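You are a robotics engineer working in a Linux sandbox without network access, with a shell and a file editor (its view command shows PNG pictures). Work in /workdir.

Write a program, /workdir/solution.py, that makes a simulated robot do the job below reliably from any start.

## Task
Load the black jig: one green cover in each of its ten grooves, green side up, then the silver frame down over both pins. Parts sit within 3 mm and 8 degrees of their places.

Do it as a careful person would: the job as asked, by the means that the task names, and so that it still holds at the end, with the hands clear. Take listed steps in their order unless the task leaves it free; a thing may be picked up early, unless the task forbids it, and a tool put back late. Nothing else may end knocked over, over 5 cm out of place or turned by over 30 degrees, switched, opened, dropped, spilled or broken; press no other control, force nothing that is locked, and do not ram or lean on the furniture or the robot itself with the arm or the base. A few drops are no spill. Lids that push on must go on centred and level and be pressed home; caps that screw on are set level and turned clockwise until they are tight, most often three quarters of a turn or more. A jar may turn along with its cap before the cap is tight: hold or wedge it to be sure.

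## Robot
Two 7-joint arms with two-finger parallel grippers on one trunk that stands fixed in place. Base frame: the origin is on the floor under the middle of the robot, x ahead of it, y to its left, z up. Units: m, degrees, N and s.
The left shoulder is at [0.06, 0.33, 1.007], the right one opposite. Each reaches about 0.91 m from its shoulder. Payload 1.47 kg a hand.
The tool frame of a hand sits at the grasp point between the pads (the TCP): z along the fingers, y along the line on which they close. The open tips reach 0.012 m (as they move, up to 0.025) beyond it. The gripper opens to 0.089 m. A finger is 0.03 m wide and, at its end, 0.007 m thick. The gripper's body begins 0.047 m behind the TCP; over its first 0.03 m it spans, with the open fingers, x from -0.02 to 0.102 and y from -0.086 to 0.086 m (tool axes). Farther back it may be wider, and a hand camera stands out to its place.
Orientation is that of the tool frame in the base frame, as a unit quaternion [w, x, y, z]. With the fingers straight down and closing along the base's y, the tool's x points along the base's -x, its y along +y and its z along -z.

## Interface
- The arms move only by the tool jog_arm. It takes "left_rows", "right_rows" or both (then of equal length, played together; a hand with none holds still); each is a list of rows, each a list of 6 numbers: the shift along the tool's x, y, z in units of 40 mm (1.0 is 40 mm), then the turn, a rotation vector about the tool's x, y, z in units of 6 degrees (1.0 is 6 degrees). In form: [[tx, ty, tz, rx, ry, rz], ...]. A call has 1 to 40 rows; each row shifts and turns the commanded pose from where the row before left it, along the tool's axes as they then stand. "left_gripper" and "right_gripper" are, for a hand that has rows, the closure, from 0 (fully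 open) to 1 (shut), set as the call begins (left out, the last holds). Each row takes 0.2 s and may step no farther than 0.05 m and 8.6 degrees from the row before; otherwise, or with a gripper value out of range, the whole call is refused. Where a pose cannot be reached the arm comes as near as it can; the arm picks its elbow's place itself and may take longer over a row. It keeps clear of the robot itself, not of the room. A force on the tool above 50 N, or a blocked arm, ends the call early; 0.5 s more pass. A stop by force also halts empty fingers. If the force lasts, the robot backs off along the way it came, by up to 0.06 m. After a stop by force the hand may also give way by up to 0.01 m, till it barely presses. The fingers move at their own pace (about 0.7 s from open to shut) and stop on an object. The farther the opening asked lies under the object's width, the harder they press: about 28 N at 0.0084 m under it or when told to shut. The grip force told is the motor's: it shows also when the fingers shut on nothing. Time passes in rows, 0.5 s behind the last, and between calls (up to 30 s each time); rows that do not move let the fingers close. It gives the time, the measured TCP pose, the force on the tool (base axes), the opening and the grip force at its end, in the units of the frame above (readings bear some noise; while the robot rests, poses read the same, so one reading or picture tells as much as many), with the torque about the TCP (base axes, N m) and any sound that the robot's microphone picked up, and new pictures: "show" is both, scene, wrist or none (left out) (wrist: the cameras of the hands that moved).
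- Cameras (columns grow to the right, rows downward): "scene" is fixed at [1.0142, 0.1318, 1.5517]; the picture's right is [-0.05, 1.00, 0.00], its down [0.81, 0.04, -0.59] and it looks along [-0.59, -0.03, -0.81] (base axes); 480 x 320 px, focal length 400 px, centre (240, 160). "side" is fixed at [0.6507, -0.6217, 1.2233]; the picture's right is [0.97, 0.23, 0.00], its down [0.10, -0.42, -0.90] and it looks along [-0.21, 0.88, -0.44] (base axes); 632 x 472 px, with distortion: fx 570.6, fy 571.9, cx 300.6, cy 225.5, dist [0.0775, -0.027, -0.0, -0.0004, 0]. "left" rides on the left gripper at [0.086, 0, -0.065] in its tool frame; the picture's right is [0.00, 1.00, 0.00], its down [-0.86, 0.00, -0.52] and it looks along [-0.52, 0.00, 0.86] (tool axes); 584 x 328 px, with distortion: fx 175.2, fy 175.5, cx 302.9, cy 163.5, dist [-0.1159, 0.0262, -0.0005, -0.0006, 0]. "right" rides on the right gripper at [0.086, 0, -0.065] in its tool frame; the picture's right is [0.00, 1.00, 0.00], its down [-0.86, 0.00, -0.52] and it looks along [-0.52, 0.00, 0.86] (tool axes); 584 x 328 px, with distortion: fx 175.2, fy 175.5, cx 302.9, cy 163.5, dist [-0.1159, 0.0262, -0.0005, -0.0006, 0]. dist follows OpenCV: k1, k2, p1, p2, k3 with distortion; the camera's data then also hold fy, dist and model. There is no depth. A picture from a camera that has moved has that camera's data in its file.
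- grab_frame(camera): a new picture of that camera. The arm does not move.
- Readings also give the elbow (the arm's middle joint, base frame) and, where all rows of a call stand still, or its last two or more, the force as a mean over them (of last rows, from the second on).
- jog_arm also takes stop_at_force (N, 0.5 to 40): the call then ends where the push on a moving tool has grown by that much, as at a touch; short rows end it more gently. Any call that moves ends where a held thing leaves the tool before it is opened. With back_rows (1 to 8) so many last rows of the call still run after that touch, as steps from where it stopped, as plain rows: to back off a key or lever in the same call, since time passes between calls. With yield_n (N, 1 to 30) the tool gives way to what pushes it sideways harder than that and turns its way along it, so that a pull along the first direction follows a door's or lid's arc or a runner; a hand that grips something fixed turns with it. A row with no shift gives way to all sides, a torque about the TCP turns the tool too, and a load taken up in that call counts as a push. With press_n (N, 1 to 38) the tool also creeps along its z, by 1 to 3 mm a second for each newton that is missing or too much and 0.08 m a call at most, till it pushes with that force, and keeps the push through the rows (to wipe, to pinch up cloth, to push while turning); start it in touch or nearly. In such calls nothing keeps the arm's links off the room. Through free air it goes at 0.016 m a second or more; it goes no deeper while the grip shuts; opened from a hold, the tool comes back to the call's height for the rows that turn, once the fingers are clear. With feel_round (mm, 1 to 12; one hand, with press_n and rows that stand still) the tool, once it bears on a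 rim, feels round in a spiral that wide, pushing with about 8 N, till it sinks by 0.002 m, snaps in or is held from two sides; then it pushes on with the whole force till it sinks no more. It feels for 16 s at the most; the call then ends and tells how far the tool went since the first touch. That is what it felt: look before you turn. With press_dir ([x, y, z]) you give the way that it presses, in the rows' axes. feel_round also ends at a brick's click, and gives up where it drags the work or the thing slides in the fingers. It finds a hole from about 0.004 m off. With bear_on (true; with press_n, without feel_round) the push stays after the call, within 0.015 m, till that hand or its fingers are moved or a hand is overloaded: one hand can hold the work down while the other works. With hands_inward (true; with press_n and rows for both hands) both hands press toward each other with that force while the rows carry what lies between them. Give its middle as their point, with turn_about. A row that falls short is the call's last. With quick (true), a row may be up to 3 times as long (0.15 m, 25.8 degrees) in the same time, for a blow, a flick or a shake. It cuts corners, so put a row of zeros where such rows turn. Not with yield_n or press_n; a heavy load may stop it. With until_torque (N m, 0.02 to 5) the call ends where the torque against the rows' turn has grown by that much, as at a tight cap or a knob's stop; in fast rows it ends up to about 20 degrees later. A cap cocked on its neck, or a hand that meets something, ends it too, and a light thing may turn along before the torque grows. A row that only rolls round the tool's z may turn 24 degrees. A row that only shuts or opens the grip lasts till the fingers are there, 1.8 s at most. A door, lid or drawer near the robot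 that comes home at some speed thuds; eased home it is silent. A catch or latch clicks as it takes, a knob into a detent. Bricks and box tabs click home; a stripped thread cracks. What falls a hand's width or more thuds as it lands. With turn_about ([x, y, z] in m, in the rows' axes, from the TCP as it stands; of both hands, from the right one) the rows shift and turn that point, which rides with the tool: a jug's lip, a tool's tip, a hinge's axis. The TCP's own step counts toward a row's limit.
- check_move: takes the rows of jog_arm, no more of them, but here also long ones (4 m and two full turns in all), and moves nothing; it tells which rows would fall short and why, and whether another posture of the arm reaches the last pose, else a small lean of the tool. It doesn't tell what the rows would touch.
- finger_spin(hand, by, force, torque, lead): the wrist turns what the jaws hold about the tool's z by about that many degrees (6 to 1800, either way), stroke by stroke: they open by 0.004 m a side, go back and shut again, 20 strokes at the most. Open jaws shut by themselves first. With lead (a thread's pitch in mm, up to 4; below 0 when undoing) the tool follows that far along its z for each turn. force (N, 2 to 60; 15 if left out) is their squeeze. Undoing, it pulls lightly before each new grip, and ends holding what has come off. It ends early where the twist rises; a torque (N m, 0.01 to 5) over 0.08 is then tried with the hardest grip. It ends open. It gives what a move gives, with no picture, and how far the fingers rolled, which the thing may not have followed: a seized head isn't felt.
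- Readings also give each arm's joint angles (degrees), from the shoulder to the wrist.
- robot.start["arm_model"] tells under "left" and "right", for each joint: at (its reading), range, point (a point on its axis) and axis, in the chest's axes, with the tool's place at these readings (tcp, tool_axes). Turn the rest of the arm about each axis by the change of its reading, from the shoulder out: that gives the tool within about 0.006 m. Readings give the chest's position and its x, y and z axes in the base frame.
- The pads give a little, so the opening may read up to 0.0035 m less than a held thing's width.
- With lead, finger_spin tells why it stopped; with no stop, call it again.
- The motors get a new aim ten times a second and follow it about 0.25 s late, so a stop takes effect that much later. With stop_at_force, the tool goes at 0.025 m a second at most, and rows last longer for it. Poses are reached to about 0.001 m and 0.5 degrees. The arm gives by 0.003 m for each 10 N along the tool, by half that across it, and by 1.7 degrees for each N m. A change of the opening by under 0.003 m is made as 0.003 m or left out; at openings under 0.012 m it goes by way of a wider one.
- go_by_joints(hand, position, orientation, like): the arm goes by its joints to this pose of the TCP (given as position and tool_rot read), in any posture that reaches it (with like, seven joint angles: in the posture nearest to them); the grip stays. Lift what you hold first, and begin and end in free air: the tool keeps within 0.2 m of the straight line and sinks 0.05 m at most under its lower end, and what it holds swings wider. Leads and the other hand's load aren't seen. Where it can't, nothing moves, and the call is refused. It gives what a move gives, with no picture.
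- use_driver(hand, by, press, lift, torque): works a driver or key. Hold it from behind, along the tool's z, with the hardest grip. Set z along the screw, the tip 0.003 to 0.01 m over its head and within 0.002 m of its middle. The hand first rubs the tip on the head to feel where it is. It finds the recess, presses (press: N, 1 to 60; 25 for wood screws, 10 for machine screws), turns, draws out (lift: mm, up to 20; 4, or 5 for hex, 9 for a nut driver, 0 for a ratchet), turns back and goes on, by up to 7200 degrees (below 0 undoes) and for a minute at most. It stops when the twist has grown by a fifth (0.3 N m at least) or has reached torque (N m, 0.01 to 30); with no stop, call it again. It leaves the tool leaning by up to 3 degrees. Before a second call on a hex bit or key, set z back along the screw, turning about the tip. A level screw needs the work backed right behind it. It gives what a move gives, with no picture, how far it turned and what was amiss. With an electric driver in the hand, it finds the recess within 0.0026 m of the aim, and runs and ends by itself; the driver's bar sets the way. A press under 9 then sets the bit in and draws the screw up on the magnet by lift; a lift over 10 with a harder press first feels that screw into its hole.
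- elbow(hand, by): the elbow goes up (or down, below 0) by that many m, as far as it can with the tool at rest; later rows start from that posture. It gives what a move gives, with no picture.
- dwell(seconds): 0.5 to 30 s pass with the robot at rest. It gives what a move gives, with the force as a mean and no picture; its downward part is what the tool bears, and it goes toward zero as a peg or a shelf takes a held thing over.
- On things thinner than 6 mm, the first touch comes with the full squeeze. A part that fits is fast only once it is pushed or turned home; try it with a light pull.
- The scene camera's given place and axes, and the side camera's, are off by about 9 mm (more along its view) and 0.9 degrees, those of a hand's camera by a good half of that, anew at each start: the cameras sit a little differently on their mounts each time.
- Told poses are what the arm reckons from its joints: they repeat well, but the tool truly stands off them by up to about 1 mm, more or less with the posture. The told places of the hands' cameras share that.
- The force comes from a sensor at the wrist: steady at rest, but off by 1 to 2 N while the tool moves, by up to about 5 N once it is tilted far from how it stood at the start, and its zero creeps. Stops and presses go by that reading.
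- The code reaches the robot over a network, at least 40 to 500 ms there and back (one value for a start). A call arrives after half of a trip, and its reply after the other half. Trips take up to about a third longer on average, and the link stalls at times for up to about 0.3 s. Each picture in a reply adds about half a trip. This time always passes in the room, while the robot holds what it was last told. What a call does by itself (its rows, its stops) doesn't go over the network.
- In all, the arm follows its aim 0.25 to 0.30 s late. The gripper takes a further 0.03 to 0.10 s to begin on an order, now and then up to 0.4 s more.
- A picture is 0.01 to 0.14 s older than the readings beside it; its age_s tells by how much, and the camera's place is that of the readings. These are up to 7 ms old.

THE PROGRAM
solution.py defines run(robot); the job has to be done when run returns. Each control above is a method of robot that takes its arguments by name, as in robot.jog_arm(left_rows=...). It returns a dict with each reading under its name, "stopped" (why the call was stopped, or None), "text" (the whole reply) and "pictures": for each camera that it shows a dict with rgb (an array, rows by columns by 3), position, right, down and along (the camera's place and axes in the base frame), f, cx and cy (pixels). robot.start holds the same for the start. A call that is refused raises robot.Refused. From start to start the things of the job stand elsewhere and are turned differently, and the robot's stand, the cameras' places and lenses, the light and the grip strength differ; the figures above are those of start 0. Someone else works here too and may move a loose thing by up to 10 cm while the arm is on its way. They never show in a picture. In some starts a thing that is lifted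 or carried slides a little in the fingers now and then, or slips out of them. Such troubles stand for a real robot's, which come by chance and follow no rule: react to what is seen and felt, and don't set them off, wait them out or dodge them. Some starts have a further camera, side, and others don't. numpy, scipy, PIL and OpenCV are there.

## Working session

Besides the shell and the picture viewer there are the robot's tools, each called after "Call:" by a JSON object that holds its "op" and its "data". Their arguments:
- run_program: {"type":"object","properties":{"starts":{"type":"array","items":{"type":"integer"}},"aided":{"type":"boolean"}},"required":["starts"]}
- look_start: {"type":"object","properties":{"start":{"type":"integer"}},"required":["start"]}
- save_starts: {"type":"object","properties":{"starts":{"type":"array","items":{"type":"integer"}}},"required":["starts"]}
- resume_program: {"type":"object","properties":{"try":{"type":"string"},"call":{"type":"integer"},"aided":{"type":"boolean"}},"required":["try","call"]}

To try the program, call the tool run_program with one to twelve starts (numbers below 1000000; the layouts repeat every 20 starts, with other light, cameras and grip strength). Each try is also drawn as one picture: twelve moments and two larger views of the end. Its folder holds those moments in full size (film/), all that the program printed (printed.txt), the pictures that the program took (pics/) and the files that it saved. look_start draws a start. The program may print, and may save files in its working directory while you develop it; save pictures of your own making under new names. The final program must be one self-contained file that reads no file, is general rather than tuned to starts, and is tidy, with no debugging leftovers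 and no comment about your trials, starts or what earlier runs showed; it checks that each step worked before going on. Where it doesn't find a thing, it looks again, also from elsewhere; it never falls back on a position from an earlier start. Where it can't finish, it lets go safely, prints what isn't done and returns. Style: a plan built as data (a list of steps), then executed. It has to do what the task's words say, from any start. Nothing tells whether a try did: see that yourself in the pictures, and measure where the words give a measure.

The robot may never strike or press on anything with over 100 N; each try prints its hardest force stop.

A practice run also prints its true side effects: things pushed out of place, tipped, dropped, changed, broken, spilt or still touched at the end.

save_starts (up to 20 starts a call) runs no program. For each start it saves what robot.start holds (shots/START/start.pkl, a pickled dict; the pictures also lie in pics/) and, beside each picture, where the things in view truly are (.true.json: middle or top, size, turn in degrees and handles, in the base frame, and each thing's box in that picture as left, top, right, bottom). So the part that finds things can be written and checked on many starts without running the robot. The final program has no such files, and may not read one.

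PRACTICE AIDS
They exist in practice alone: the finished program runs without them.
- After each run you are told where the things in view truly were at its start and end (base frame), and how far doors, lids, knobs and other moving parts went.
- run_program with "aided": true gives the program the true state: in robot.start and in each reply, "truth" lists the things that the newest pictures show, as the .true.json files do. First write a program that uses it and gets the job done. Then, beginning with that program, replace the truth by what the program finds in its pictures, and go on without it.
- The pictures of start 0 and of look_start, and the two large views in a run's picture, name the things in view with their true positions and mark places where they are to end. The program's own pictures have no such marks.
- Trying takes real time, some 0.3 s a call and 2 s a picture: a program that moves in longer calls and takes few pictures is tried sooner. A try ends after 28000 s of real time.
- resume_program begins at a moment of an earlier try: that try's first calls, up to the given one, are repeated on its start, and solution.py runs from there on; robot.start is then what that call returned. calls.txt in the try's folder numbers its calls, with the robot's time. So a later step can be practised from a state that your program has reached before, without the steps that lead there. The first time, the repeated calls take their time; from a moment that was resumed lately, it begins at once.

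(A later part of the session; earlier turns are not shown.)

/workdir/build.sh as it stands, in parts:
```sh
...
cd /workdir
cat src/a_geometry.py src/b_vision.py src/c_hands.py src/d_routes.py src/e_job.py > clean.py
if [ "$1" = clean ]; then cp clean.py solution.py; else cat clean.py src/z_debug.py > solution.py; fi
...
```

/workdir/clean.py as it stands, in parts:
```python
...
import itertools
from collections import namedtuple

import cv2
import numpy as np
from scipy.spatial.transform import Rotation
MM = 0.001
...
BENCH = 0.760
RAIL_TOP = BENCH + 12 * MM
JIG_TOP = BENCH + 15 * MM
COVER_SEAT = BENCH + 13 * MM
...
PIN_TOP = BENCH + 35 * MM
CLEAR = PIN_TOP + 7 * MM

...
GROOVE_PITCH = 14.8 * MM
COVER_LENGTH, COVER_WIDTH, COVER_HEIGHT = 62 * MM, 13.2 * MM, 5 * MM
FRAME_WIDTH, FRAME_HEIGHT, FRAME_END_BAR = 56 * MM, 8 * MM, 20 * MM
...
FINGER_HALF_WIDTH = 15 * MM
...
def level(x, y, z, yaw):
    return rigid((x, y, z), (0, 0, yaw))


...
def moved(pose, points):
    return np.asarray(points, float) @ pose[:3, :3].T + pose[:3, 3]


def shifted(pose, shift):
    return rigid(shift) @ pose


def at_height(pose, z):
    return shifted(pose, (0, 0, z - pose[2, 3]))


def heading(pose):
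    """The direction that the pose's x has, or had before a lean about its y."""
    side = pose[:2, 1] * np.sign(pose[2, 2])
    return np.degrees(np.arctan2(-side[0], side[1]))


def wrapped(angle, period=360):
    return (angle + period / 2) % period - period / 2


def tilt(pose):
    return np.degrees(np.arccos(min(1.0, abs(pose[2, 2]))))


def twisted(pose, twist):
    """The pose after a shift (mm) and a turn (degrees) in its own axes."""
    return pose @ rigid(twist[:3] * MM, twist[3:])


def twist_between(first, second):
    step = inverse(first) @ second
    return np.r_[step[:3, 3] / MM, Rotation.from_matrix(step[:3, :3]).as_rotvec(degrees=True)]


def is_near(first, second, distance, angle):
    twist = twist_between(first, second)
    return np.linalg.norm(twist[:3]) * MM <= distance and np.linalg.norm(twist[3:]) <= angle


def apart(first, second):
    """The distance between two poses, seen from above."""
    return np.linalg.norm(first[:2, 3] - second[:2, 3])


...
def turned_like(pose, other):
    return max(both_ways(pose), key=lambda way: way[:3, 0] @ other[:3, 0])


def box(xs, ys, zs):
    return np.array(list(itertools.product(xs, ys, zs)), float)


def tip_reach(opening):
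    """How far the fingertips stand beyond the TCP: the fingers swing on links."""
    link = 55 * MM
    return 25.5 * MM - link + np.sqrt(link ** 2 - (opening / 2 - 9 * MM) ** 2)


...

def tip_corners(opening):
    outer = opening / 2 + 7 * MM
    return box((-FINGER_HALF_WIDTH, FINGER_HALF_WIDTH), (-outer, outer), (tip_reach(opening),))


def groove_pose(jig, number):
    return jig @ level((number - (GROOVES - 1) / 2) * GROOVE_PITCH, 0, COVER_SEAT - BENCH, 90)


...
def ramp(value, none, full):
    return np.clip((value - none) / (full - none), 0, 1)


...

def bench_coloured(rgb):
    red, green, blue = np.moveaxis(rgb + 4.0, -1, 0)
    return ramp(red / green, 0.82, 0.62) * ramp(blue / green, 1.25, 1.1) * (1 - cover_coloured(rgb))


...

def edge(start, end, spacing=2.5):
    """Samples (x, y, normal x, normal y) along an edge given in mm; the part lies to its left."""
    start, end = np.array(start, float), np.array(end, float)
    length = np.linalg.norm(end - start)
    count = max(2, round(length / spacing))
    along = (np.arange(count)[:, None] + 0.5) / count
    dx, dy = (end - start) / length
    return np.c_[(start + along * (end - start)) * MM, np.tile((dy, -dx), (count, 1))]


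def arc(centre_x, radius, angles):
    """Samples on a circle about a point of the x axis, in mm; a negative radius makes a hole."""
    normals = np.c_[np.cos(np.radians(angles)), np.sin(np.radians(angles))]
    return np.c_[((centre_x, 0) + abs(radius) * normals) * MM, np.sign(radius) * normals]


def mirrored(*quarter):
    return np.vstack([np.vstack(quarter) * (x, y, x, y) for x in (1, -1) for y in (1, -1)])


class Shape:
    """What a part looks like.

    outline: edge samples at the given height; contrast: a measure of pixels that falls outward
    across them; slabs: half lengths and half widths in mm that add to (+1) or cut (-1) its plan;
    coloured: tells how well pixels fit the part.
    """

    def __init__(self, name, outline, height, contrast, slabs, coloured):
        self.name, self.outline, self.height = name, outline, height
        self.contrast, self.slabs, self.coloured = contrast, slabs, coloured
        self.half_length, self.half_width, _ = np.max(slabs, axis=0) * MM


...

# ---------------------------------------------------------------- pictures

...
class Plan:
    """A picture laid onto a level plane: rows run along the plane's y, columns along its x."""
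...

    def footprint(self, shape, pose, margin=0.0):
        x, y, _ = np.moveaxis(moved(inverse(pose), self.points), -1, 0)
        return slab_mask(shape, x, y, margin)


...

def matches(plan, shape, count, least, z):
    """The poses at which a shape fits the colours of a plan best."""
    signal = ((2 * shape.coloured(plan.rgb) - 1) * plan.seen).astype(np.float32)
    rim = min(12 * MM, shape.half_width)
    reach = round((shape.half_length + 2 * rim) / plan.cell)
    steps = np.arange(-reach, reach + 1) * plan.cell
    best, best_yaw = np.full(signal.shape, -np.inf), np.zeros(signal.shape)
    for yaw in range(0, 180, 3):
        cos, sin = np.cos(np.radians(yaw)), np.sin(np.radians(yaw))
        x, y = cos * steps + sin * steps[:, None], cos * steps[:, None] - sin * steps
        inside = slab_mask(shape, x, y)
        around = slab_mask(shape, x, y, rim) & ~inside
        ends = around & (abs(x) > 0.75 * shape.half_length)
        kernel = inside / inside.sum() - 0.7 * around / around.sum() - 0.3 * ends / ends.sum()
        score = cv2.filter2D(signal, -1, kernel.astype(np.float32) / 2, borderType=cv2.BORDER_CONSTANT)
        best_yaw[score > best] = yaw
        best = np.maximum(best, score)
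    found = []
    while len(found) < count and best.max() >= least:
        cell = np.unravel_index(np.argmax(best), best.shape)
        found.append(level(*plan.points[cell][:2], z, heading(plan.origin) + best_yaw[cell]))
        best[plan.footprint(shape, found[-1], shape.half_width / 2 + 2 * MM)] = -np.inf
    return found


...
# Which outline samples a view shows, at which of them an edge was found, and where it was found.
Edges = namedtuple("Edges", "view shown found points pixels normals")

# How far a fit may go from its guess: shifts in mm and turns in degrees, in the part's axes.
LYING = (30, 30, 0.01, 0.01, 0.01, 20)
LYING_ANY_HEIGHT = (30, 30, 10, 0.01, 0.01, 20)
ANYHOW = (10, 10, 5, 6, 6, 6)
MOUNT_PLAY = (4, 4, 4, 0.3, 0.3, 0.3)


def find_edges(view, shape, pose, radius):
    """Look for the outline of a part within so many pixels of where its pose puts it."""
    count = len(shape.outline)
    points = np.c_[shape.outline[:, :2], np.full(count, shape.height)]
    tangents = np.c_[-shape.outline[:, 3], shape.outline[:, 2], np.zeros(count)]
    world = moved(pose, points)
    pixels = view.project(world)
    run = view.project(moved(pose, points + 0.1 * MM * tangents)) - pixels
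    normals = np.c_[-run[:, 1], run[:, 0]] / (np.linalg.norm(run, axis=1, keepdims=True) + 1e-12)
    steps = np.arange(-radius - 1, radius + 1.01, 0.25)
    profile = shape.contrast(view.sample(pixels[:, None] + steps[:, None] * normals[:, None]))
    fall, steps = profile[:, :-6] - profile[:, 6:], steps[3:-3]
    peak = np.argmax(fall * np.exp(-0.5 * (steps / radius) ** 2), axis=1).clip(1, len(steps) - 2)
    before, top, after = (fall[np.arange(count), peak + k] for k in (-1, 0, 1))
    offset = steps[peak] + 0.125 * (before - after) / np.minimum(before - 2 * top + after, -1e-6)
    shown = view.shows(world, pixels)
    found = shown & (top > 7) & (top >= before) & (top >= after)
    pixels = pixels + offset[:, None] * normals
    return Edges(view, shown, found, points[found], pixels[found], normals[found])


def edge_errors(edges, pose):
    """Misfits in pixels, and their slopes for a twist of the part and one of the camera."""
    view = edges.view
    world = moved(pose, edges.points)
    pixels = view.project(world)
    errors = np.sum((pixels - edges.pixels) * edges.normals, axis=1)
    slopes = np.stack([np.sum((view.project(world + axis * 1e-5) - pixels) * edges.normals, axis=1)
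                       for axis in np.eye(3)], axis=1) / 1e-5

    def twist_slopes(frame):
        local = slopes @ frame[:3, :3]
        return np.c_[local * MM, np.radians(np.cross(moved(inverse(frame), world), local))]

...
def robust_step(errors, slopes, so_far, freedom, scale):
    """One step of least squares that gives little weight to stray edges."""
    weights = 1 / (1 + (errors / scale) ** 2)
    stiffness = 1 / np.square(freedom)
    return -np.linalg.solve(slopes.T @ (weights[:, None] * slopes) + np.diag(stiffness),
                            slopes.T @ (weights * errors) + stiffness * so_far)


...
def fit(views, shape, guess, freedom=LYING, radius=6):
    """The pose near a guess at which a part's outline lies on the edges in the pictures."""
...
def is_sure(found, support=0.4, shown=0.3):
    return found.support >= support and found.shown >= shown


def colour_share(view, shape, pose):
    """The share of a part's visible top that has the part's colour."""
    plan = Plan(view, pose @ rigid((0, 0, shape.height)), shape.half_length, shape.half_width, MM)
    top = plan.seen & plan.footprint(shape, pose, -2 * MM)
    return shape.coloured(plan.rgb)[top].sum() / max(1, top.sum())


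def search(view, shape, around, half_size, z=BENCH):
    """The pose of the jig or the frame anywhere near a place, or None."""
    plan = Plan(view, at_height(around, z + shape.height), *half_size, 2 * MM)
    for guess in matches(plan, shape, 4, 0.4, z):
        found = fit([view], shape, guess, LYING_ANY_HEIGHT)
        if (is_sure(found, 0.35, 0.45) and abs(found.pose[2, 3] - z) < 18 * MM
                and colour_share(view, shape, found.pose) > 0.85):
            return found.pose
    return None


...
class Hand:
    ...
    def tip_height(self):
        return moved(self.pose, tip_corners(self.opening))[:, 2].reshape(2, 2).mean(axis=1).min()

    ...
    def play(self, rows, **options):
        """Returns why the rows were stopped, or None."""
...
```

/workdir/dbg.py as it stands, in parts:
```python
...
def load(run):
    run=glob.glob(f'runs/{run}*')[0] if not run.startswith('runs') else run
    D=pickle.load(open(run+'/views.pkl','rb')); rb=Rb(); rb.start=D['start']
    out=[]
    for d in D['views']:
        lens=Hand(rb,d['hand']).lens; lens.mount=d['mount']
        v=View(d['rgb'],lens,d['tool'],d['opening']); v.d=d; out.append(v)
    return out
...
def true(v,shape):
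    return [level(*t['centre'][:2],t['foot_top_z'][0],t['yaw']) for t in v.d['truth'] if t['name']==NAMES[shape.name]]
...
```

```bash
cd /workdir; cp -r src src_v1; python - <<'EOF'
p='src/a_geometry.py'; s=open(p).read()
s=s.replace("CLEAR = PIN_TOP + 7 * MM","CLEAR = PIN_TOP + 8 * MM")
s=s.replace("COVER_LENGTH, COVER_WIDTH, COVER_HEIGHT = 62 * MM, 13.2 * MM, 5 * MM","COVER_WIDTH = 13.2 * MM")
s=s.replace('''def tip_corners(opening):
    outer = opening / 2 + 7 * MM
    return box((-FINGER_HALF_WIDTH, FINGER_HALF_WIDTH), (-outer, outer), (tip_reach(opening),))
''','''def tip_height(tool, opening):
    return moved(tool, box((-FINGER_HALF_WIDTH, FINGER_HALF_WIDTH), (0,), (tip_reach(opening),)))[:, 2].min()
''')
s=s.replace('''def at_height(pose, z):
    return shifted(pose, (0, 0, z - pose[2, 3]))
''','''def raised(pose, by):
    return shifted(pose, (0, 0, by))


def at_height(pose, z):
    return raised(pose, z - pose[2, 3])
''')
s=s.replace('''def wrapped(angle''','''def laid_flat(pose, z):
    return level(*pose[:2, 3], z, heading(pose))


def wrapped(angle''')
open(p,'w').write(s)

p='src/b_vision.py'; s=open(p).read()
s=s.replace('''def bench_coloured(rgb):''','''def back_coloured(rgb):
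    return ramp(rgb[..., 0], 130, 230)


def bench_coloured(rgb):''')
s=s.replace('''def edge(start, end''','''def back_contrast(rgb):
    return rgb[..., 0]


def edge(start, end''')
a=s.index('class Shape:'); b=s.index('# ---------------------------------------------------------------- pictures')
s=s[:a]+'''# How far a fit may go from its guess: shifts in mm and turns in degrees, in the part's axes.
LYING = (30, 30, 0.01, 0.01, 0.01, 20)
LEVEL = (30, 30, 10, 0.01, 0.01, 20)
PITCHED = (30, 30, 10, 0.01, 10, 20)
ANYHOW = (30, 30, 10, 6, 6, 20)
PINCHED = (30, 30, 1, 0.01, 1, 20)
MOUNT_PLAY = (4, 4, 4, 0.3, 0.3, 0.3)
MOUNT_FIXED = (0.001,) * 6


@dataclass(eq=False)
class Shape:
    """What a part looks like."""
    name: str
    outline: np.ndarray  # samples of its edges
    height: float  # of the outline above its underside
    slabs: tuple  # half lengths and half widths in mm that add to (1) or cut (-1) its plan
    contrast: Callable  # a measure of pixels that falls outward across the outline
    coloured: Callable  # how well pixels fit the part, from 0 to 1
    purity: float  # the least share of its top that has that colour
    usual_z: float
    freedom: tuple

    def __post_init__(self):
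        self.half_length, self.half_width, _ = np.max(self.slabs, axis=0) * MM


JIG = Shape("jig",
            mirrored(edge((79, 36), (0, 36)), edge((84, 24), (84, 32)),
                     edge((96, 18), (88, 18)), edge((98, 0), (98, 16), 1.5)),
            JIG_TOP - BENCH, ((84, 36, 1), (98, 18, 1)), jig_contrast, jig_coloured, 0.85, BENCH, LEVEL)
FRAME = Shape("frame",
              mirrored(edge((96, 28), (0, 28)), edge((98, 0), (98, 26)), edge((0, 16), (76, 16)),
                       edge((78, 14), (78, 0)), arc(88, -3.7, range(15, 180, 30))),
              FRAME_HEIGHT, ((98, 28, 1), (78, 16, -1)), frame_contrast, frame_coloured, 0.85, BENCH, ANYHOW)
COVER = Shape("cover",
              mirrored(edge((23.5, 6.25), (0, 6.25)), arc(23.9, 6.2, (22, 36, 50, 70))),
              3.5 * MM, ((31, 6.5, 1),), cover_contrast, cover_coloured, 0.55, RAIL_TOP, PITCHED)
UPTURNED = replace(COVER, name="upturned cover", contrast=back_contrast, coloured=back_coloured)


'''+s[b:]
a=s.index("# How far a fit may go from its guess",s.index("Edges = namedtuple")); b=s.index("def find_edges")
s=s[:a].rstrip('\n')+'\n\n\n'+s[b:]
s=s.replace('''    def footprint(self, shape, pose, margin=0.0):''','''    def blank_covers(self, poses):
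        for pose in poses:
            self.rgb[self.footprint(COVER, pose, 1.5 * MM)] = 0

    def footprint(self, shape, pose, margin=0.0):''')
s=s.replace('''def matches(plan, shape, count, least, z):''','''def matches(plan, shape, count=14, least=0.35):''')
s=s.replace('''        found.append(level(*plan.points[cell][:2], z, heading(plan.origin) + best_yaw[cell]))''','''        found.append(level(*plan.points[cell][:2], shape.usual_z, heading(plan.origin) + best_yaw[cell]))''')
a=s.index("def search(view")
s=s[:a]+'''def search(view, shape, around, half_size, taken=()):
    """The poses of such parts near a place, best first, leaving out the covers at the taken poses."""
    plan = Plan(view, laid_flat(around, shape.usual_z + shape.height), *half_size, 1.5 * MM)
    plan.blank_covers(taken)
    fits = [fit([view], shape, guess, shape.freedom) for guess in matches(plan, shape)]
    return [found.pose for found in fits
            if is_sure(found, 0.35, 0.5) and -18 * MM < found.pose[2, 3] - BENCH < 45 * MM
            and colour_share(view, shape, found.pose) > shape.purity]


def triangulate(shape, seen, guess, freedom, mount_play=MOUNT_FIXED):
    """Solve for a part's pose, and for the camera's pose on the tool as far as that has play.

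    seen holds one camera's views from several sides, each with the pose that fits it alone.
    Returns the part's pose and the misfit of the worst view in pixels.
    """
    lens = seen[0][0].lens
    told, pose = lens.mount, guess
    sightings = [find_edges(view, shape, alone, 2) for view, alone in seen]
    for scale in (8, 4, 2, 1, 0.5, 0.5, 0.5):
        terms = [edge_errors(edges, pose) for edges in sightings]
        errors, by_part, by_camera = (np.concatenate([term[k] for term in terms]) for k in range(3))
        so_far = np.r_[twist_between(guess, pose), twist_between(told, lens.mount)]
        step = robust_step(errors, np.c_[by_part, by_camera], so_far, freedom + mount_play, scale)
        pose, lens.mount = twisted(pose, step[:6]), twisted(lens.mount, step[6:])
    return pose, max(np.median(abs(edge_errors(edges, pose)[0])) for edges in sightings)


# ---------------------------------------------------------------- the grooves

EMPTY, SEATED, UNSEATED = "empty", "seated", "unseated"


def groove_state(view, groove):
    """A cover is seated if it fills its groove: one that leans or has slid leaves a dark gap."""
    green = colour_share(view, COVER, groove)
    if green + colour_share(view, UPTURNED, groove) < 0.05:
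        return EMPTY
    plan = Plan(view, raised(groove, COVER.height), 25 * MM, 5.25 * MM, 0.5 * MM)
    across = np.median(plan.rgb[..., 1], axis=1)
    along = np.max(plan.rgb[..., 1], axis=0)
    filled = min(across.min(), along.min()) > 0.5 * np.median(across)
    centred = is_near(groove, fit([view], COVER, groove).pose, 2.6 * MM, 2.5)
    return SEATED if green > COVER.purity and filled and centred else UNSEATED


def cover_along(view, groove, taken):
    """The pose of a green cover that lies along a groove and mostly in it, or None."""
    plan = Plan(view, raised(groove, COVER.height), 70 * MM, 22 * MM, 0.7 * MM)
    plan.blank_covers(taken)
    for pose in matches(plan, COVER, 3):
        pose = at_height(turned_like(pose, groove), COVER_SEAT)
        along, across, _, _, _, turn = abs(twist_between(groove, pose))
        if along < 25 and across < 6 and turn < 7:
            return pose
    return None
'''
open(p,'w').write(s)
p='src/a_geometry.py'; s=open(p).read()
s=s.replace("from collections import namedtuple\n","from collections import namedtuple\nfrom dataclasses import dataclass, replace\nfrom typing import Callable\n")
open(p,'w').write(s)
EOF
cat src/a_geometry.py src/b_vision.py src/c_hands.py > clean.py
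cat > t2.py <<'EOF'
exec(open('dbg.py').read())
import time
np.set_printoptions(suppress=True,precision=1)
AREA=level(0.64, 0.05, BENCH, 0), (0.30, 0.52)
for r in ('011_start23','011_start26'):
    vs=load(r)
    for v in vs[-2:]:
        T=[t for t in v.d['truth'] if t['name']=='green cover']
        for shape in (COVER,UPTURNED):
            t0=time.time(); P=search(v,shape,*AREA)
            out=[]
            for p in P:
                c=moved(p,(0,0,0.0025)); t=min(T,key=lambda t:np.linalg.norm(c[:2]-t['centre'][:2])); d=(c-t['centre'])*1e3
                out.append(f"{d.round(0).astype(int).tolist()} t{tilt(p):.0f}/{t['tilt']}" if np.hypot(*d[:2])<20 else f"FALSE{c.round(2).tolist()}")
            print(r,shape.name,len(P),'of',sum((t['tilt']>90)==(shape is UPTURNED) for t in T),f'{time.time()-t0:.1f}s',*out)
vs=load('010_start20')
for n in (50,51,60,62):
    v=vs[n]; jig=fit([v],JIG,true(v,JIG)[0]).pose; G=[groove_pose(jig,k) for k in range(10)]
    S=[groove_state(v,g) for g in G]; print(n,[s[0] for s in S])
    for g,s in zip(G,S):
        if s==UNSEATED and n>50:
            p=cover_along(v,g,[g for g,s in zip(G,S) if s==SEATED]); print('  ',None if p is None else twist_between(g,p), twist_between(g,turned_like(min(true(v,COVER),key=lambda c:apart(c,g)),g)))
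EOF
python t2.py
```

```text
011_start23 cover 6 of 8 1.7s [0, 0, 1] t0/0 [1, -1, 1] t0/0 [3, 0, 3] t11/15 [2, -1, 3] t10/17 [2, 1, 2] t0/0 [-3, -1, -3] t3/23
011_start23 upturned cover 1 of 2 1.5s [2, -2, 9] t2/173
011_start23 cover 7 of 8 1.7s [2, 0, 2] t1/0 [1, 1, 3] t3/0 [4, 0, 5] t5/15 [2, -2, 6] t2/16 [1, -3, -6] t15/23 [1, -1, 4] t1/17 [3, 0, 6] t3/20
011_start23 upturned cover 10 of 2 1.8s [6, 16, 13] t1/170 [3, 1, 10] t2/173 FALSE[0.79, 0.18, 0.77] FALSE[0.86, 0.45, 0.77] FALSE[0.79, 0.3, 0.78] FALSE[0.86, 0.3, 0.78] FALSE[0.74, 0.03, 0.77] FALSE[0.79, 0.26, 0.77] FALSE[0.86, 0.51, 0.77] FALSE[0.91, 0.45, 0.77]
011_start26 cover 4 of 5 1.5s [0, 0, 0] t1/0 [-5, -4, -11] t14/22 [8, -1, 1] t1/17 [0, 1, 2] t1/0
011_start26 upturned cover 7 of 5 1.7s [7, 0, 11] t2/166 FALSE[0.68, -0.04, 0.78] [7, -4, 11] t1/166 FALSE[0.79, 0.36, 0.76] FALSE[0.79, 0.31, 0.76] [2, 3, 3] t3/180 [-2, 0, 6] t1/22
011_start26 cover 5 of 5 1.6s [-1, -1, 1] t1/0 [-2, -1, -3] t16/17 [-2, -2, -9] t14/22 [-1, 0, -6] t18/24 [2, 0, 5] t2/0
011_start26 upturned cover 11 of 5 1.7s [3, 14, 14] t1/176 [2, 0, 10] t1/166 [3, -2, 8] t1/166 [2, 4, 5] t0/180 FALSE[0.79, 0.48, 0.78] FALSE[0.78, 0.05, 0.77] FALSE[0.86, 0.25, 0.78] FALSE[0.75, 0.03, 0.77] FALSE[0.86, 0.4, 0.77] FALSE[0.79, 0.13, 0.78] [1, 0, 7] t11/180
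50 ['s', 's', 's', 's', 's', 'u', 's', 'u', 'e', 'e']
51 ['s', 's', 's', 's', 's', 's', 's', 'u', 'e', 'e']
   [ 1.4  1.1 -0.   0.  -0.   3. ] [ 0.9  3.1 -1.   0.  -0.   1.6]
60 ['s', 's', 's', 's', 's', 's', 's', 'u', 's', 's']
   [ 1.4  1.1 -0.   0.   0.   3. ] [ 1.   3.2 -1.   0.   0.   1.6]
62 ['s', 's', 's', 's', 's', 's', 's', 'u', 's', 's']
   [ 1.4  1.1 -0.   0.   0.   3. ] [ 0.9  3.3 -1.   0.   0.   1.5]
```

```bash
cd /workdir && ls && cat build.sh && wc -l src/*.py src_v1/*.py && cat src/a_geometry.py
```

```text
__pycache__
ba0.py
body.py
build.sh
cam0.py
clean.py
clean_t.py
dbg.py
lib0.py
m.png
m_hand.png
m_scene.png
mont.py
pics
runs
shots
solution.py
src
src_v1
start0
summ.py
t1.py
t2.py
t3.py
t_col.py
t_jig.py
t_route.py
t_sc.py
t_vis.py
tr.sh
#!/bin/bash
cd /workdir
cat src/a_geometry.py src/b_vision.py src/c_hands.py src/d_routes.py src/e_job.py > clean.py
if [ "$1" = clean ]; then cp clean.py solution.py; else cat clean.py src/z_debug.py > solution.py; fi
python -m py_compile solution.py && wc -l solution.py
   150 src/a_geometry.py
   391 src/b_vision.py
   129 src/c_hands.py
    40 src/d_routes.py
   382 src/e_job.py
    26 src/x_drop.py
    72 src/z_debug.py
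   141 src_v1/a_geometry.py
   352 src_v1/b_vision.py
   129 src_v1/c_hands.py
    40 src_v1/d_routes.py
   382 src_v1/e_job.py
    26 src_v1/x_drop.py
    72 src_v1/z_debug.py
  2332 total
"""Load the black jig: a green cover into each of its ten grooves, then the frame over both pins.

Everything is found with the hand cameras, by fitting the outlines of the parts to the pictures.
Poses are 4 x 4 matrices, lengths are in metres and angles in degrees.
"""
import itertools
from collections import namedtuple
from dataclasses import dataclass, replace
from typing import Callable

import cv2
import numpy as np
from scipy.spatial.transform import Rotation

MM = 0.001

# Heights. Each hand feels for the bench and then reckons it to be at BENCH.
BENCH = 0.760
RAIL_TOP = BENCH + 12 * MM
JIG_TOP = BENCH + 15 * MM
COVER_SEAT = BENCH + 13 * MM
FRAME_SEAT = BENCH + 18 * MM
PIN_TOP = BENCH + 35 * MM
CLEAR = PIN_TOP + 8 * MM

# The parts. A part's pose is that of the middle of its underside, with x along its length.
GROOVES = 10
GROOVE_PITCH = 14.8 * MM
COVER_WIDTH = 13.2 * MM
FRAME_WIDTH, FRAME_HEIGHT, FRAME_END_BAR = 56 * MM, 8 * MM, 20 * MM
PIN_PLACE = 88 * MM

# The robot.
FULL_OPENING = 0.0888
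FINGER_HALF_WIDTH = 15 * MM
WRIST_BEHIND, WRIST_ASIDE = 0.247, 0.076
EASY_STRETCH, FULL_STRETCH = 0.620, 0.641
WRIST_TURN = 140


class Trouble(Exception):
    """A step did not work out."""


# ---------------------------------------------------------------- geometry

def rigid(shift=(0, 0, 0), turn=(0, 0, 0)):
    pose = np.eye(4)
    pose[:3, :3] = Rotation.from_rotvec(turn, degrees=True).as_matrix()
    pose[:3, 3] = shift
    return pose


def level(x, y, z, yaw):
    return rigid((x, y, z), (0, 0, yaw))


def inverse(pose):
    return np.linalg.inv(pose)


def moved(pose, points):
    return np.asarray(points, float) @ pose[:3, :3].T + pose[:3, 3]


def shifted(pose, shift):
    return rigid(shift) @ pose


def raised(pose, by):
    return shifted(pose, (0, 0, by))


def at_height(pose, z):
    return raised(pose, z - pose[2, 3])


def heading(pose):
    """The direction that the pose's x has, or had before a lean about its y."""
    side = pose[:2, 1] * np.sign(pose[2, 2])
    return np.degrees(np.arctan2(-side[0], side[1]))


def laid_flat(pose, z):
    return level(*pose[:2, 3], z, heading(pose))


def wrapped(angle, period=360):
    return (angle + period / 2) % period - period / 2


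def tilt(pose):
    return np.degrees(np.arccos(min(1.0, abs(pose[2, 2]))))


def twisted(pose, twist):
    """The pose after a shift (mm) and a turn (degrees) in its own axes."""
    return pose @ rigid(twist[:3] * MM, twist[3:])


def twist_between(first, second):
    step = inverse(first) @ second
    return np.r_[step[:3, 3] / MM, Rotation.from_matrix(step[:3, :3]).as_rotvec(degrees=True)]


def is_near(first, second, distance, angle):
    twist = twist_between(first, second)
    return np.linalg.norm(twist[:3]) * MM <= distance and np.linalg.norm(twist[3:]) <= angle


def apart(first, second):
    """The distance between two poses, seen from above."""
    return np.linalg.norm(first[:2, 3] - second[:2, 3])


def both_ways(pose):
    return [pose, pose @ rigid(turn=(0, 0, 180))]


def turned_like(pose, other):
    return max(both_ways(pose), key=lambda way: way[:3, 0] @ other[:3, 0])


def box(xs, ys, zs):
    return np.array(list(itertools.product(xs, ys, zs)), float)


def tip_reach(opening):
    """How far the fingertips stand beyond the TCP: the fingers swing on links."""
    link = 55 * MM
    return 25.5 * MM - link + np.sqrt(link ** 2 - (opening / 2 - 9 * MM) ** 2)


def tool_for(corner, lean, opening):
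    """The tool pose that has the fingertips' lower corner at a pose whose x points to the camera.

    A lean raises the camera.
    """
    return (corner @ rigid(turn=(180, 0, 0)) @ rigid(turn=(0, lean, 0))
            @ rigid((FINGER_HALF_WIDTH, 0, -tip_reach(opening))))


def tip_height(tool, opening):
    return moved(tool, box((-FINGER_HALF_WIDTH, FINGER_HALF_WIDTH), (0,), (tip_reach(opening),)))[:, 2].min()


def groove_pose(jig, number):
    return jig @ level((number - (GROOVES - 1) / 2) * GROOVE_PITCH, 0, COVER_SEAT - BENCH, 90)
```

```bash
cd /workdir && cat src/b_vision.py
```

```text
# ---------------------------------------------------------------- the parts' looks

# Pictures are scaled so that the bench's green has this brightness.
BENCH_BRIGHTNESS = 120


def ramp(value, none, full):
    return np.clip((value - none) / (full - none), 0, 1)


def cover_coloured(rgb):
    red, green, blue = np.moveaxis(rgb, -1, 0)
    return ramp(2 * (green - np.maximum(red, blue)) / (green + BENCH_BRIGHTNESS), 0.26, 0.42)


def back_coloured(rgb):
    return ramp(rgb[..., 0], 130, 230)


def bench_coloured(rgb):
    red, green, blue = np.moveaxis(rgb + 4.0, -1, 0)
    return ramp(red / green, 0.82, 0.62) * ramp(blue / green, 1.25, 1.1) * (1 - cover_coloured(rgb))


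def jig_coloured(rgb):
    dark = ramp(rgb[..., 1] / BENCH_BRIGHTNESS, 1.0, 0.8)
    return np.maximum(dark * (1 - bench_coloured(rgb)), cover_coloured(rgb))


def frame_coloured(rgb):
    bright = ramp(rgb[..., 1] / BENCH_BRIGHTNESS, 0.55, 0.8)
    return bright * (1 - bench_coloured(rgb)) * (1 - cover_coloured(rgb))


def jig_contrast(rgb):
    """High on the jig's top; low on the bench, on the walls that mirror it, and in glare."""
    return np.minimum(rgb @ (1.0, -0.6, 0.0), 0.8 * (BENCH_BRIGHTNESS - rgb[..., 1])).clip(min=-35)


def frame_contrast(rgb):
    return rgb @ (0.8, -0.6, 0.4)


def cover_contrast(rgb):
    return rgb @ (0.0, 1.0, -1.0)


def back_contrast(rgb):
    return rgb[..., 0]


def edge(start, end, spacing=2.5):
    """Samples (x, y, normal x, normal y) along an edge given in mm; the part lies to its left."""
    start, end = np.array(start, float), np.array(end, float)
    length = np.linalg.norm(end - start)
    count = max(2, round(length / spacing))
    along = (np.arange(count)[:, None] + 0.5) / count
    dx, dy = (end - start) / length
    return np.c_[(start + along * (end - start)) * MM, np.tile((dy, -dx), (count, 1))]


def arc(centre_x, radius, angles):
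    """Samples on a circle about a point of the x axis, in mm; a negative radius makes a hole."""
    normals = np.c_[np.cos(np.radians(angles)), np.sin(np.radians(angles))]
    return np.c_[((centre_x, 0) + abs(radius) * normals) * MM, np.sign(radius) * normals]


def mirrored(*quarter):
    return np.vstack([np.vstack(quarter) * (x, y, x, y) for x in (1, -1) for y in (1, -1)])


# How far a fit may go from its guess: shifts in mm and turns in degrees, in the part's axes.
LYING = (30, 30, 0.01, 0.01, 0.01, 20)
LEVEL = (30, 30, 10, 0.01, 0.01, 20)
PITCHED = (30, 30, 10, 0.01, 10, 20)
ANYHOW = (30, 30, 10, 6, 6, 20)
PINCHED = (30, 30, 1, 0.01, 1, 20)
MOUNT_PLAY = (4, 4, 4, 0.3, 0.3, 0.3)
MOUNT_FIXED = (0.001,) * 6


@dataclass(eq=False)
class Shape:
    """What a part looks like."""
    name: str
    outline: np.ndarray  # samples of its edges
    height: float  # of the outline above its underside
    slabs: tuple  # half lengths and half widths in mm that add to (1) or cut (-1) its plan
    contrast: Callable  # a measure of pixels that falls outward across the outline
    coloured: Callable  # how well pixels fit the part, from 0 to 1
    purity: float  # the least share of its top that has that colour
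    usual_z: float
    freedom: tuple

    def __post_init__(self):
        self.half_length, self.half_width, _ = np.max(self.slabs, axis=0) * MM


JIG = Shape("jig",
            mirrored(edge((79, 36), (0, 36)), edge((84, 24), (84, 32)),
                     edge((96, 18), (88, 18)), edge((98, 0), (98, 16), 1.5)),
            JIG_TOP - BENCH, ((84, 36, 1), (98, 18, 1)), jig_contrast, jig_coloured, 0.85, BENCH, LEVEL)
FRAME = Shape("frame",
              mirrored(edge((96, 28), (0, 28)), edge((98, 0), (98, 26)), edge((0, 16), (76, 16)),
                       edge((78, 14), (78, 0)), arc(88, -3.7, range(15, 180, 30))),
              FRAME_HEIGHT, ((98, 28, 1), (78, 16, -1)), frame_contrast, frame_coloured, 0.85, BENCH, ANYHOW)
COVER = Shape("cover",
              mirrored(edge((23.5, 6.25), (0, 6.25)), arc(23.9, 6.2, (22, 36, 50, 70))),
              3.5 * MM, ((31, 6.5, 1),), cover_contrast, cover_coloured, 0.55, RAIL_TOP, PITCHED)
UPTURNED = replace(COVER, name="upturned cover", contrast=back_contrast, coloured=back_coloured)


# ---------------------------------------------------------------- pictures

class Lens:
    """A hand camera: its lens and its pose in the tool frame."""

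    def __init__(self, picture, tool):
        self.focal = np.array([picture["f"], picture.get("fy", picture["f"])])
        self.centre = np.array([picture["cx"], picture["cy"]])
        self.distortion = picture.get("dist", (0, 0, 0, 0, 0))
        axes = np.array([picture["right"], picture["down"], picture["along"]]).T
        camera = rigid(picture["position"], Rotation.from_matrix(axes).as_rotvec(degrees=True))
        self.mount = inverse(tool) @ camera

    def project(self, points):
        """Pixels of points given in the tool frame."""
        local = moved(inverse(self.mount), points)
        depth = np.maximum(local[..., 2], np.hypot(local[..., 0], local[..., 1]) / 3 + 1e-6)
        x, y = local[..., 0] / depth, local[..., 1] / depth
        k1, k2, p1, p2, k3 = self.distortion
        r2 = x * x + y * y
        scale = 1 + r2 * (k1 + r2 * (k2 + r2 * k3))
        bent = np.stack([x * scale + 2 * p1 * x * y + p2 * (r2 + 2 * x * x),
                         y * scale + p1 * (r2 + 2 * y * y) + 2 * p2 * x * y], -1)
        return self.centre + self.focal * bent


class View:
    """One picture of a hand camera, with the tool pose that it was taken from."""

    def __init__(self, rgb, lens, tool, opening):
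        rgb = np.asarray(rgb, np.float32)
        bench = rgb[..., 1][bench_coloured(rgb) > 0.9]
        self.rgb = rgb * np.float32(BENCH_BRIGHTNESS / np.median(bench) if bench.size else 1)
        self.lens, self.tool, self.opening = lens, tool, opening
        self.hidden = np.zeros(self.rgb.shape[:2], np.uint8)
        self.hide_gripper()

    @property
    def eye(self):
        return (self.tool @ self.lens.mount)[:3, 3]

    def hide(self, corners):
        """Mark what a convex body (corners in the tool frame) hides."""
        outline = np.array([a + (b - a) * t for a, b in itertools.combinations(corners, 2)
                            for t in np.linspace(0, 1, 5)])
        hull = cv2.convexHull(np.round(self.lens.project(outline)).astype(np.int32))
        cv2.fillConvexPoly(self.hidden, hull, 1)

    def hide_gripper(self):
        inner, tip = self.opening / 2 / MM, tip_reach(self.opening) / MM
        pad = box((-16, 16), (inner + 0.3, inner + 9), (tip + 1, tip - 12))
        finger = box((-16, 16), (inner + 0.3, inner + 14), (tip - 12, tip - 42))
        links = np.vstack([box((-18, 18), (inner + 2, inner + 26), (tip - 40, tip - 62)),
                           box((-18, 18), (inner / 2 + 6, inner / 2 + 52), (-66,))])
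        for side in (1, -1):
            for body in (pad, finger, links):
                self.hide(body * (MM, side * MM, MM))
        self.hide(box((-20, 34), (-48, 48), (-52, -70)) * MM)

    def hide_held(self, shape, pose):
        """Mark what a part in the hand hides."""
        x, y = shape.half_length + 3 * MM, shape.half_width + 2 * MM
        self.hide(moved(inverse(self.tool) @ pose, box((-x, x), (-y, y), (0, shape.height + MM))))

    def project(self, points):
        return self.lens.project(moved(inverse(self.tool), points))

    def shows(self, points, pixels, slant=68):
        """Which points are in the picture, not hidden and not seen too flat."""
        rows, columns = self.hidden.shape
        u, v = np.moveaxis(np.round(pixels).astype(int), -1, 0)
        inside = (u > 2) & (u < columns - 3) & (v > 2) & (v < rows - 3)
        free = self.hidden[np.clip(v, 0, rows - 1), np.clip(u, 0, columns - 1)] == 0
        sight = self.eye - points
        steep = np.hypot(sight[..., 0], sight[..., 1]) < np.tan(np.radians(slant)) * sight[..., 2]
        return inside & free & steep

    def sample(self, pixels):
        u, v = np.moveaxis(pixels.astype(np.float32), -1, 0)
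        return cv2.remap(self.rgb, u, v, cv2.INTER_CUBIC, borderMode=cv2.BORDER_REPLICATE).clip(0, 255)


class Plan:
    """A picture laid onto a level plane: rows run along the plane's y, columns along its x."""

    def __init__(self, view, origin, half_x, half_y, cell):
        xs, ys = (np.arange(-half, half + cell / 2, cell) for half in (half_x, half_y))
        self.origin, self.cell = origin, cell
        self.points = moved(origin, np.stack(np.broadcast_arrays(xs, ys[:, None], 0.0), -1))
        pixels = view.project(self.points)
        self.seen, self.rgb = view.shows(self.points, pixels, 62), view.sample(pixels)

    def blank_covers(self, poses):
        for pose in poses:
            self.rgb[self.footprint(COVER, pose, 1.5 * MM)] = 0

    def footprint(self, shape, pose, margin=0.0):
        x, y, _ = np.moveaxis(moved(inverse(pose), self.points), -1, 0)
        return slab_mask(shape, x, y, margin)


def slab_mask(shape, x, y, margin=0.0):
    mask = np.zeros(np.broadcast(x, y).shape, bool)
    for half_length, half_width, sign in shape.slabs:
        grown = sign * margin
        mask[(abs(x) <= half_length * MM + grown) & (abs(y) <= half_width * MM + grown)] = sign > 0
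    return mask


def matches(plan, shape, count=14, least=0.35):
    """The poses at which a shape fits the colours of a plan best."""
    signal = ((2 * shape.coloured(plan.rgb) - 1) * plan.seen).astype(np.float32)
    rim = min(12 * MM, shape.half_width)
    reach = round((shape.half_length + 2 * rim) / plan.cell)
    steps = np.arange(-reach, reach + 1) * plan.cell
    best, best_yaw = np.full(signal.shape, -np.inf), np.zeros(signal.shape)
    for yaw in range(0, 180, 3):
        cos, sin = np.cos(np.radians(yaw)), np.sin(np.radians(yaw))
        x, y = cos * steps + sin * steps[:, None], cos * steps[:, None] - sin * steps
        inside = slab_mask(shape, x, y)
        around = slab_mask(shape, x, y, rim) & ~inside
        ends = around & (abs(x) > 0.75 * shape.half_length)
        kernel = inside / inside.sum() - 0.7 * around / around.sum() - 0.3 * ends / ends.sum()
        score = cv2.filter2D(signal, -1, kernel.astype(np.float32) / 2, borderType=cv2.BORDER_CONSTANT)
        best_yaw[score > best] = yaw
        best = np.maximum(best, score)
    found = []
    while len(found) < count and best.max() >= least:
        cell = np.unravel_index(np.argmax(best), best.shape)
        found.append(level(*plan.points[cell][:2], shape.usual_z, heading(plan.origin) + best_yaw[cell]))
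        best[plan.footprint(shape, found[-1], shape.half_width / 2 + 2 * MM)] = -np.inf
    return found


# ---------------------------------------------------------------- fitting outlines

# Which outline samples a view shows, at which of them an edge was found, and where it was found.
Edges = namedtuple("Edges", "view shown found points pixels normals")


def find_edges(view, shape, pose, radius):
    """Look for the outline of a part within so many pixels of where its pose puts it."""
    count = len(shape.outline)
    points = np.c_[shape.outline[:, :2], np.full(count, shape.height)]
    tangents = np.c_[-shape.outline[:, 3], shape.outline[:, 2], np.zeros(count)]
    world = moved(pose, points)
    pixels = view.project(world)
    run = view.project(moved(pose, points + 0.1 * MM * tangents)) - pixels
    normals = np.c_[-run[:, 1], run[:, 0]] / (np.linalg.norm(run, axis=1, keepdims=True) + 1e-12)
    steps = np.arange(-radius - 1, radius + 1.01, 0.25)
    profile = shape.contrast(view.sample(pixels[:, None] + steps[:, None] * normals[:, None]))
    fall, steps = profile[:, :-6] - profile[:, 6:], steps[3:-3]
    peak = np.argmax(fall * np.exp(-0.5 * (steps / radius) ** 2), axis=1).clip(1, len(steps) - 2)
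    before, top, after = (fall[np.arange(count), peak + k] for k in (-1, 0, 1))
    offset = steps[peak] + 0.125 * (before - after) / np.minimum(before - 2 * top + after, -1e-6)
    shown = view.shows(world, pixels)
    found = shown & (top > 7) & (top >= before) & (top >= after)
    pixels = pixels + offset[:, None] * normals
    return Edges(view, shown, found, points[found], pixels[found], normals[found])


def edge_errors(edges, pose):
    """Misfits in pixels, and their slopes for a twist of the part and one of the camera."""
    view = edges.view
    world = moved(pose, edges.points)
    pixels = view.project(world)
    errors = np.sum((pixels - edges.pixels) * edges.normals, axis=1)
    slopes = np.stack([np.sum((view.project(world + axis * 1e-5) - pixels) * edges.normals, axis=1)
                       for axis in np.eye(3)], axis=1) / 1e-5

    def twist_slopes(frame):
        local = slopes @ frame[:3, :3]
        return np.c_[local * MM, np.radians(np.cross(moved(inverse(frame), world), local))]

    return errors, twist_slopes(pose), -twist_slopes(view.tool @ view.lens.mount)


def robust_step(errors, slopes, so_far, freedom, scale):
    """One step of least squares that gives little weight to stray edges."""
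    weights = 1 / (1 + (errors / scale) ** 2)
    stiffness = 1 / np.square(freedom)
    return -np.linalg.solve(slopes.T @ (weights[:, None] * slopes) + np.diag(stiffness),
                            slopes.T @ (weights * errors) + stiffness * so_far)


# support: the share of the visible outline that lies on edges; shown: the share that is visible.
# Each is counted for the part's sides and for its ends, and the worse one is kept.
Fit = namedtuple("Fit", "pose support shown")


def judged(shape, sightings, pose):
    shown = np.array([edges.shown for edges in sightings])
    hits = np.array([edges.found for edges in sightings])
    hits[hits] = np.concatenate([abs(edge_errors(edges, pose)[0]) < 1.3 for edges in sightings])
    ends = abs(shape.outline[:, 2]) > 0.6
    support = min(hits[:, group].sum() / max(1, shown[:, group].sum()) for group in (ends, ~ends))
    return Fit(pose, support, min(shown.any(axis=0)[group].mean() for group in (ends, ~ends)))


def fit(views, shape, guess, freedom=LYING, radius=6):
    """The pose near a guess at which a part's outline lies on the edges in the pictures."""
    pose = guess
    for reach in [radius] + [r for r in (10, 7, 5, 4, 3) if r < radius] + [2, 2]:
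        sightings = [find_edges(view, shape, pose, reach) for view in views]
        for _ in range(3):
            terms = [edge_errors(edges, pose) for edges in sightings]
            errors, slopes = (np.concatenate([term[k] for term in terms]) for k in (0, 1))
            so_far = twist_between(guess, pose)
            pose = twisted(pose, robust_step(errors, slopes, so_far, freedom, 0.25 * reach))
    return judged(shape, sightings, pose)


def is_sure(found, support=0.4, shown=0.3):
    return found.support >= support and found.shown >= shown


def colour_share(view, shape, pose):
    """The share of a part's visible top that has the part's colour."""
    plan = Plan(view, pose @ rigid((0, 0, shape.height)), shape.half_length, shape.half_width, MM)
    top = plan.seen & plan.footprint(shape, pose, -2 * MM)
    return shape.coloured(plan.rgb)[top].sum() / max(1, top.sum())


def search(view, shape, around, half_size, taken=()):
    """The poses of such parts near a place, best first, leaving out the covers at the taken poses."""
    plan = Plan(view, laid_flat(around, shape.usual_z + shape.height), *half_size, 1.5 * MM)
    plan.blank_covers(taken)
    fits = [fit([view], shape, guess, shape.freedom) for guess in matches(plan, shape)]
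    return [found.pose for found in fits
            if is_sure(found, 0.35, 0.5) and -18 * MM < found.pose[2, 3] - BENCH < 45 * MM
            and colour_share(view, shape, found.pose) > shape.purity]


def triangulate(shape, seen, guess, freedom, mount_play=MOUNT_FIXED):
    """Solve for a part's pose, and for the camera's pose on the tool as far as that has play.

    seen holds one camera's views from several sides, each with the pose that fits it alone.
    Returns the part's pose and the misfit of the worst view in pixels.
    """
    lens = seen[0][0].lens
    told, pose = lens.mount, guess
    sightings = [find_edges(view, shape, alone, 2) for view, alone in seen]
    for scale in (8, 4, 2, 1, 0.5, 0.5, 0.5):
        terms = [edge_errors(edges, pose) for edges in sightings]
        errors, by_part, by_camera = (np.concatenate([term[k] for term in terms]) for k in range(3))
        so_far = np.r_[twist_between(guess, pose), twist_between(told, lens.mount)]
        step = robust_step(errors, np.c_[by_part, by_camera], so_far, freedom + mount_play, scale)
        pose, lens.mount = twisted(pose, step[:6]), twisted(lens.mount, step[6:])
    return pose, max(np.median(abs(edge_errors(edges, pose)[0])) for edges in sightings)


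# ---------------------------------------------------------------- the grooves

EMPTY, SEATED, UNSEATED = "empty", "seated", "unseated"


def groove_state(view, groove):
    """A cover is seated if it fills its groove: one that leans or has slid leaves a dark gap."""
    green = colour_share(view, COVER, groove)
    if green + colour_share(view, UPTURNED, groove) < 0.05:
        return EMPTY
    plan = Plan(view, raised(groove, COVER.height), 25 * MM, 5.25 * MM, 0.5 * MM)
    across = np.median(plan.rgb[..., 1], axis=1)
    along = np.max(plan.rgb[..., 1], axis=0)
    filled = min(across.min(), along.min()) > 0.5 * np.median(across)
    centred = is_near(groove, fit([view], COVER, groove).pose, 2.6 * MM, 2.5)
    return SEATED if green > COVER.purity and filled and centred else UNSEATED


def cover_along(view, groove, taken):
    """The pose of a green cover that lies along a groove and mostly in it, or None."""
    plan = Plan(view, raised(groove, COVER.height), 70 * MM, 22 * MM, 0.7 * MM)
    plan.blank_covers(taken)
    for pose in matches(plan, COVER, 3):
        pose = at_height(turned_like(pose, groove), COVER_SEAT)
        along, across, _, _, _, turn = abs(twist_between(groove, pose))
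        if along < 25 and across < 6 and turn < 7:
            return pose
    return None
```

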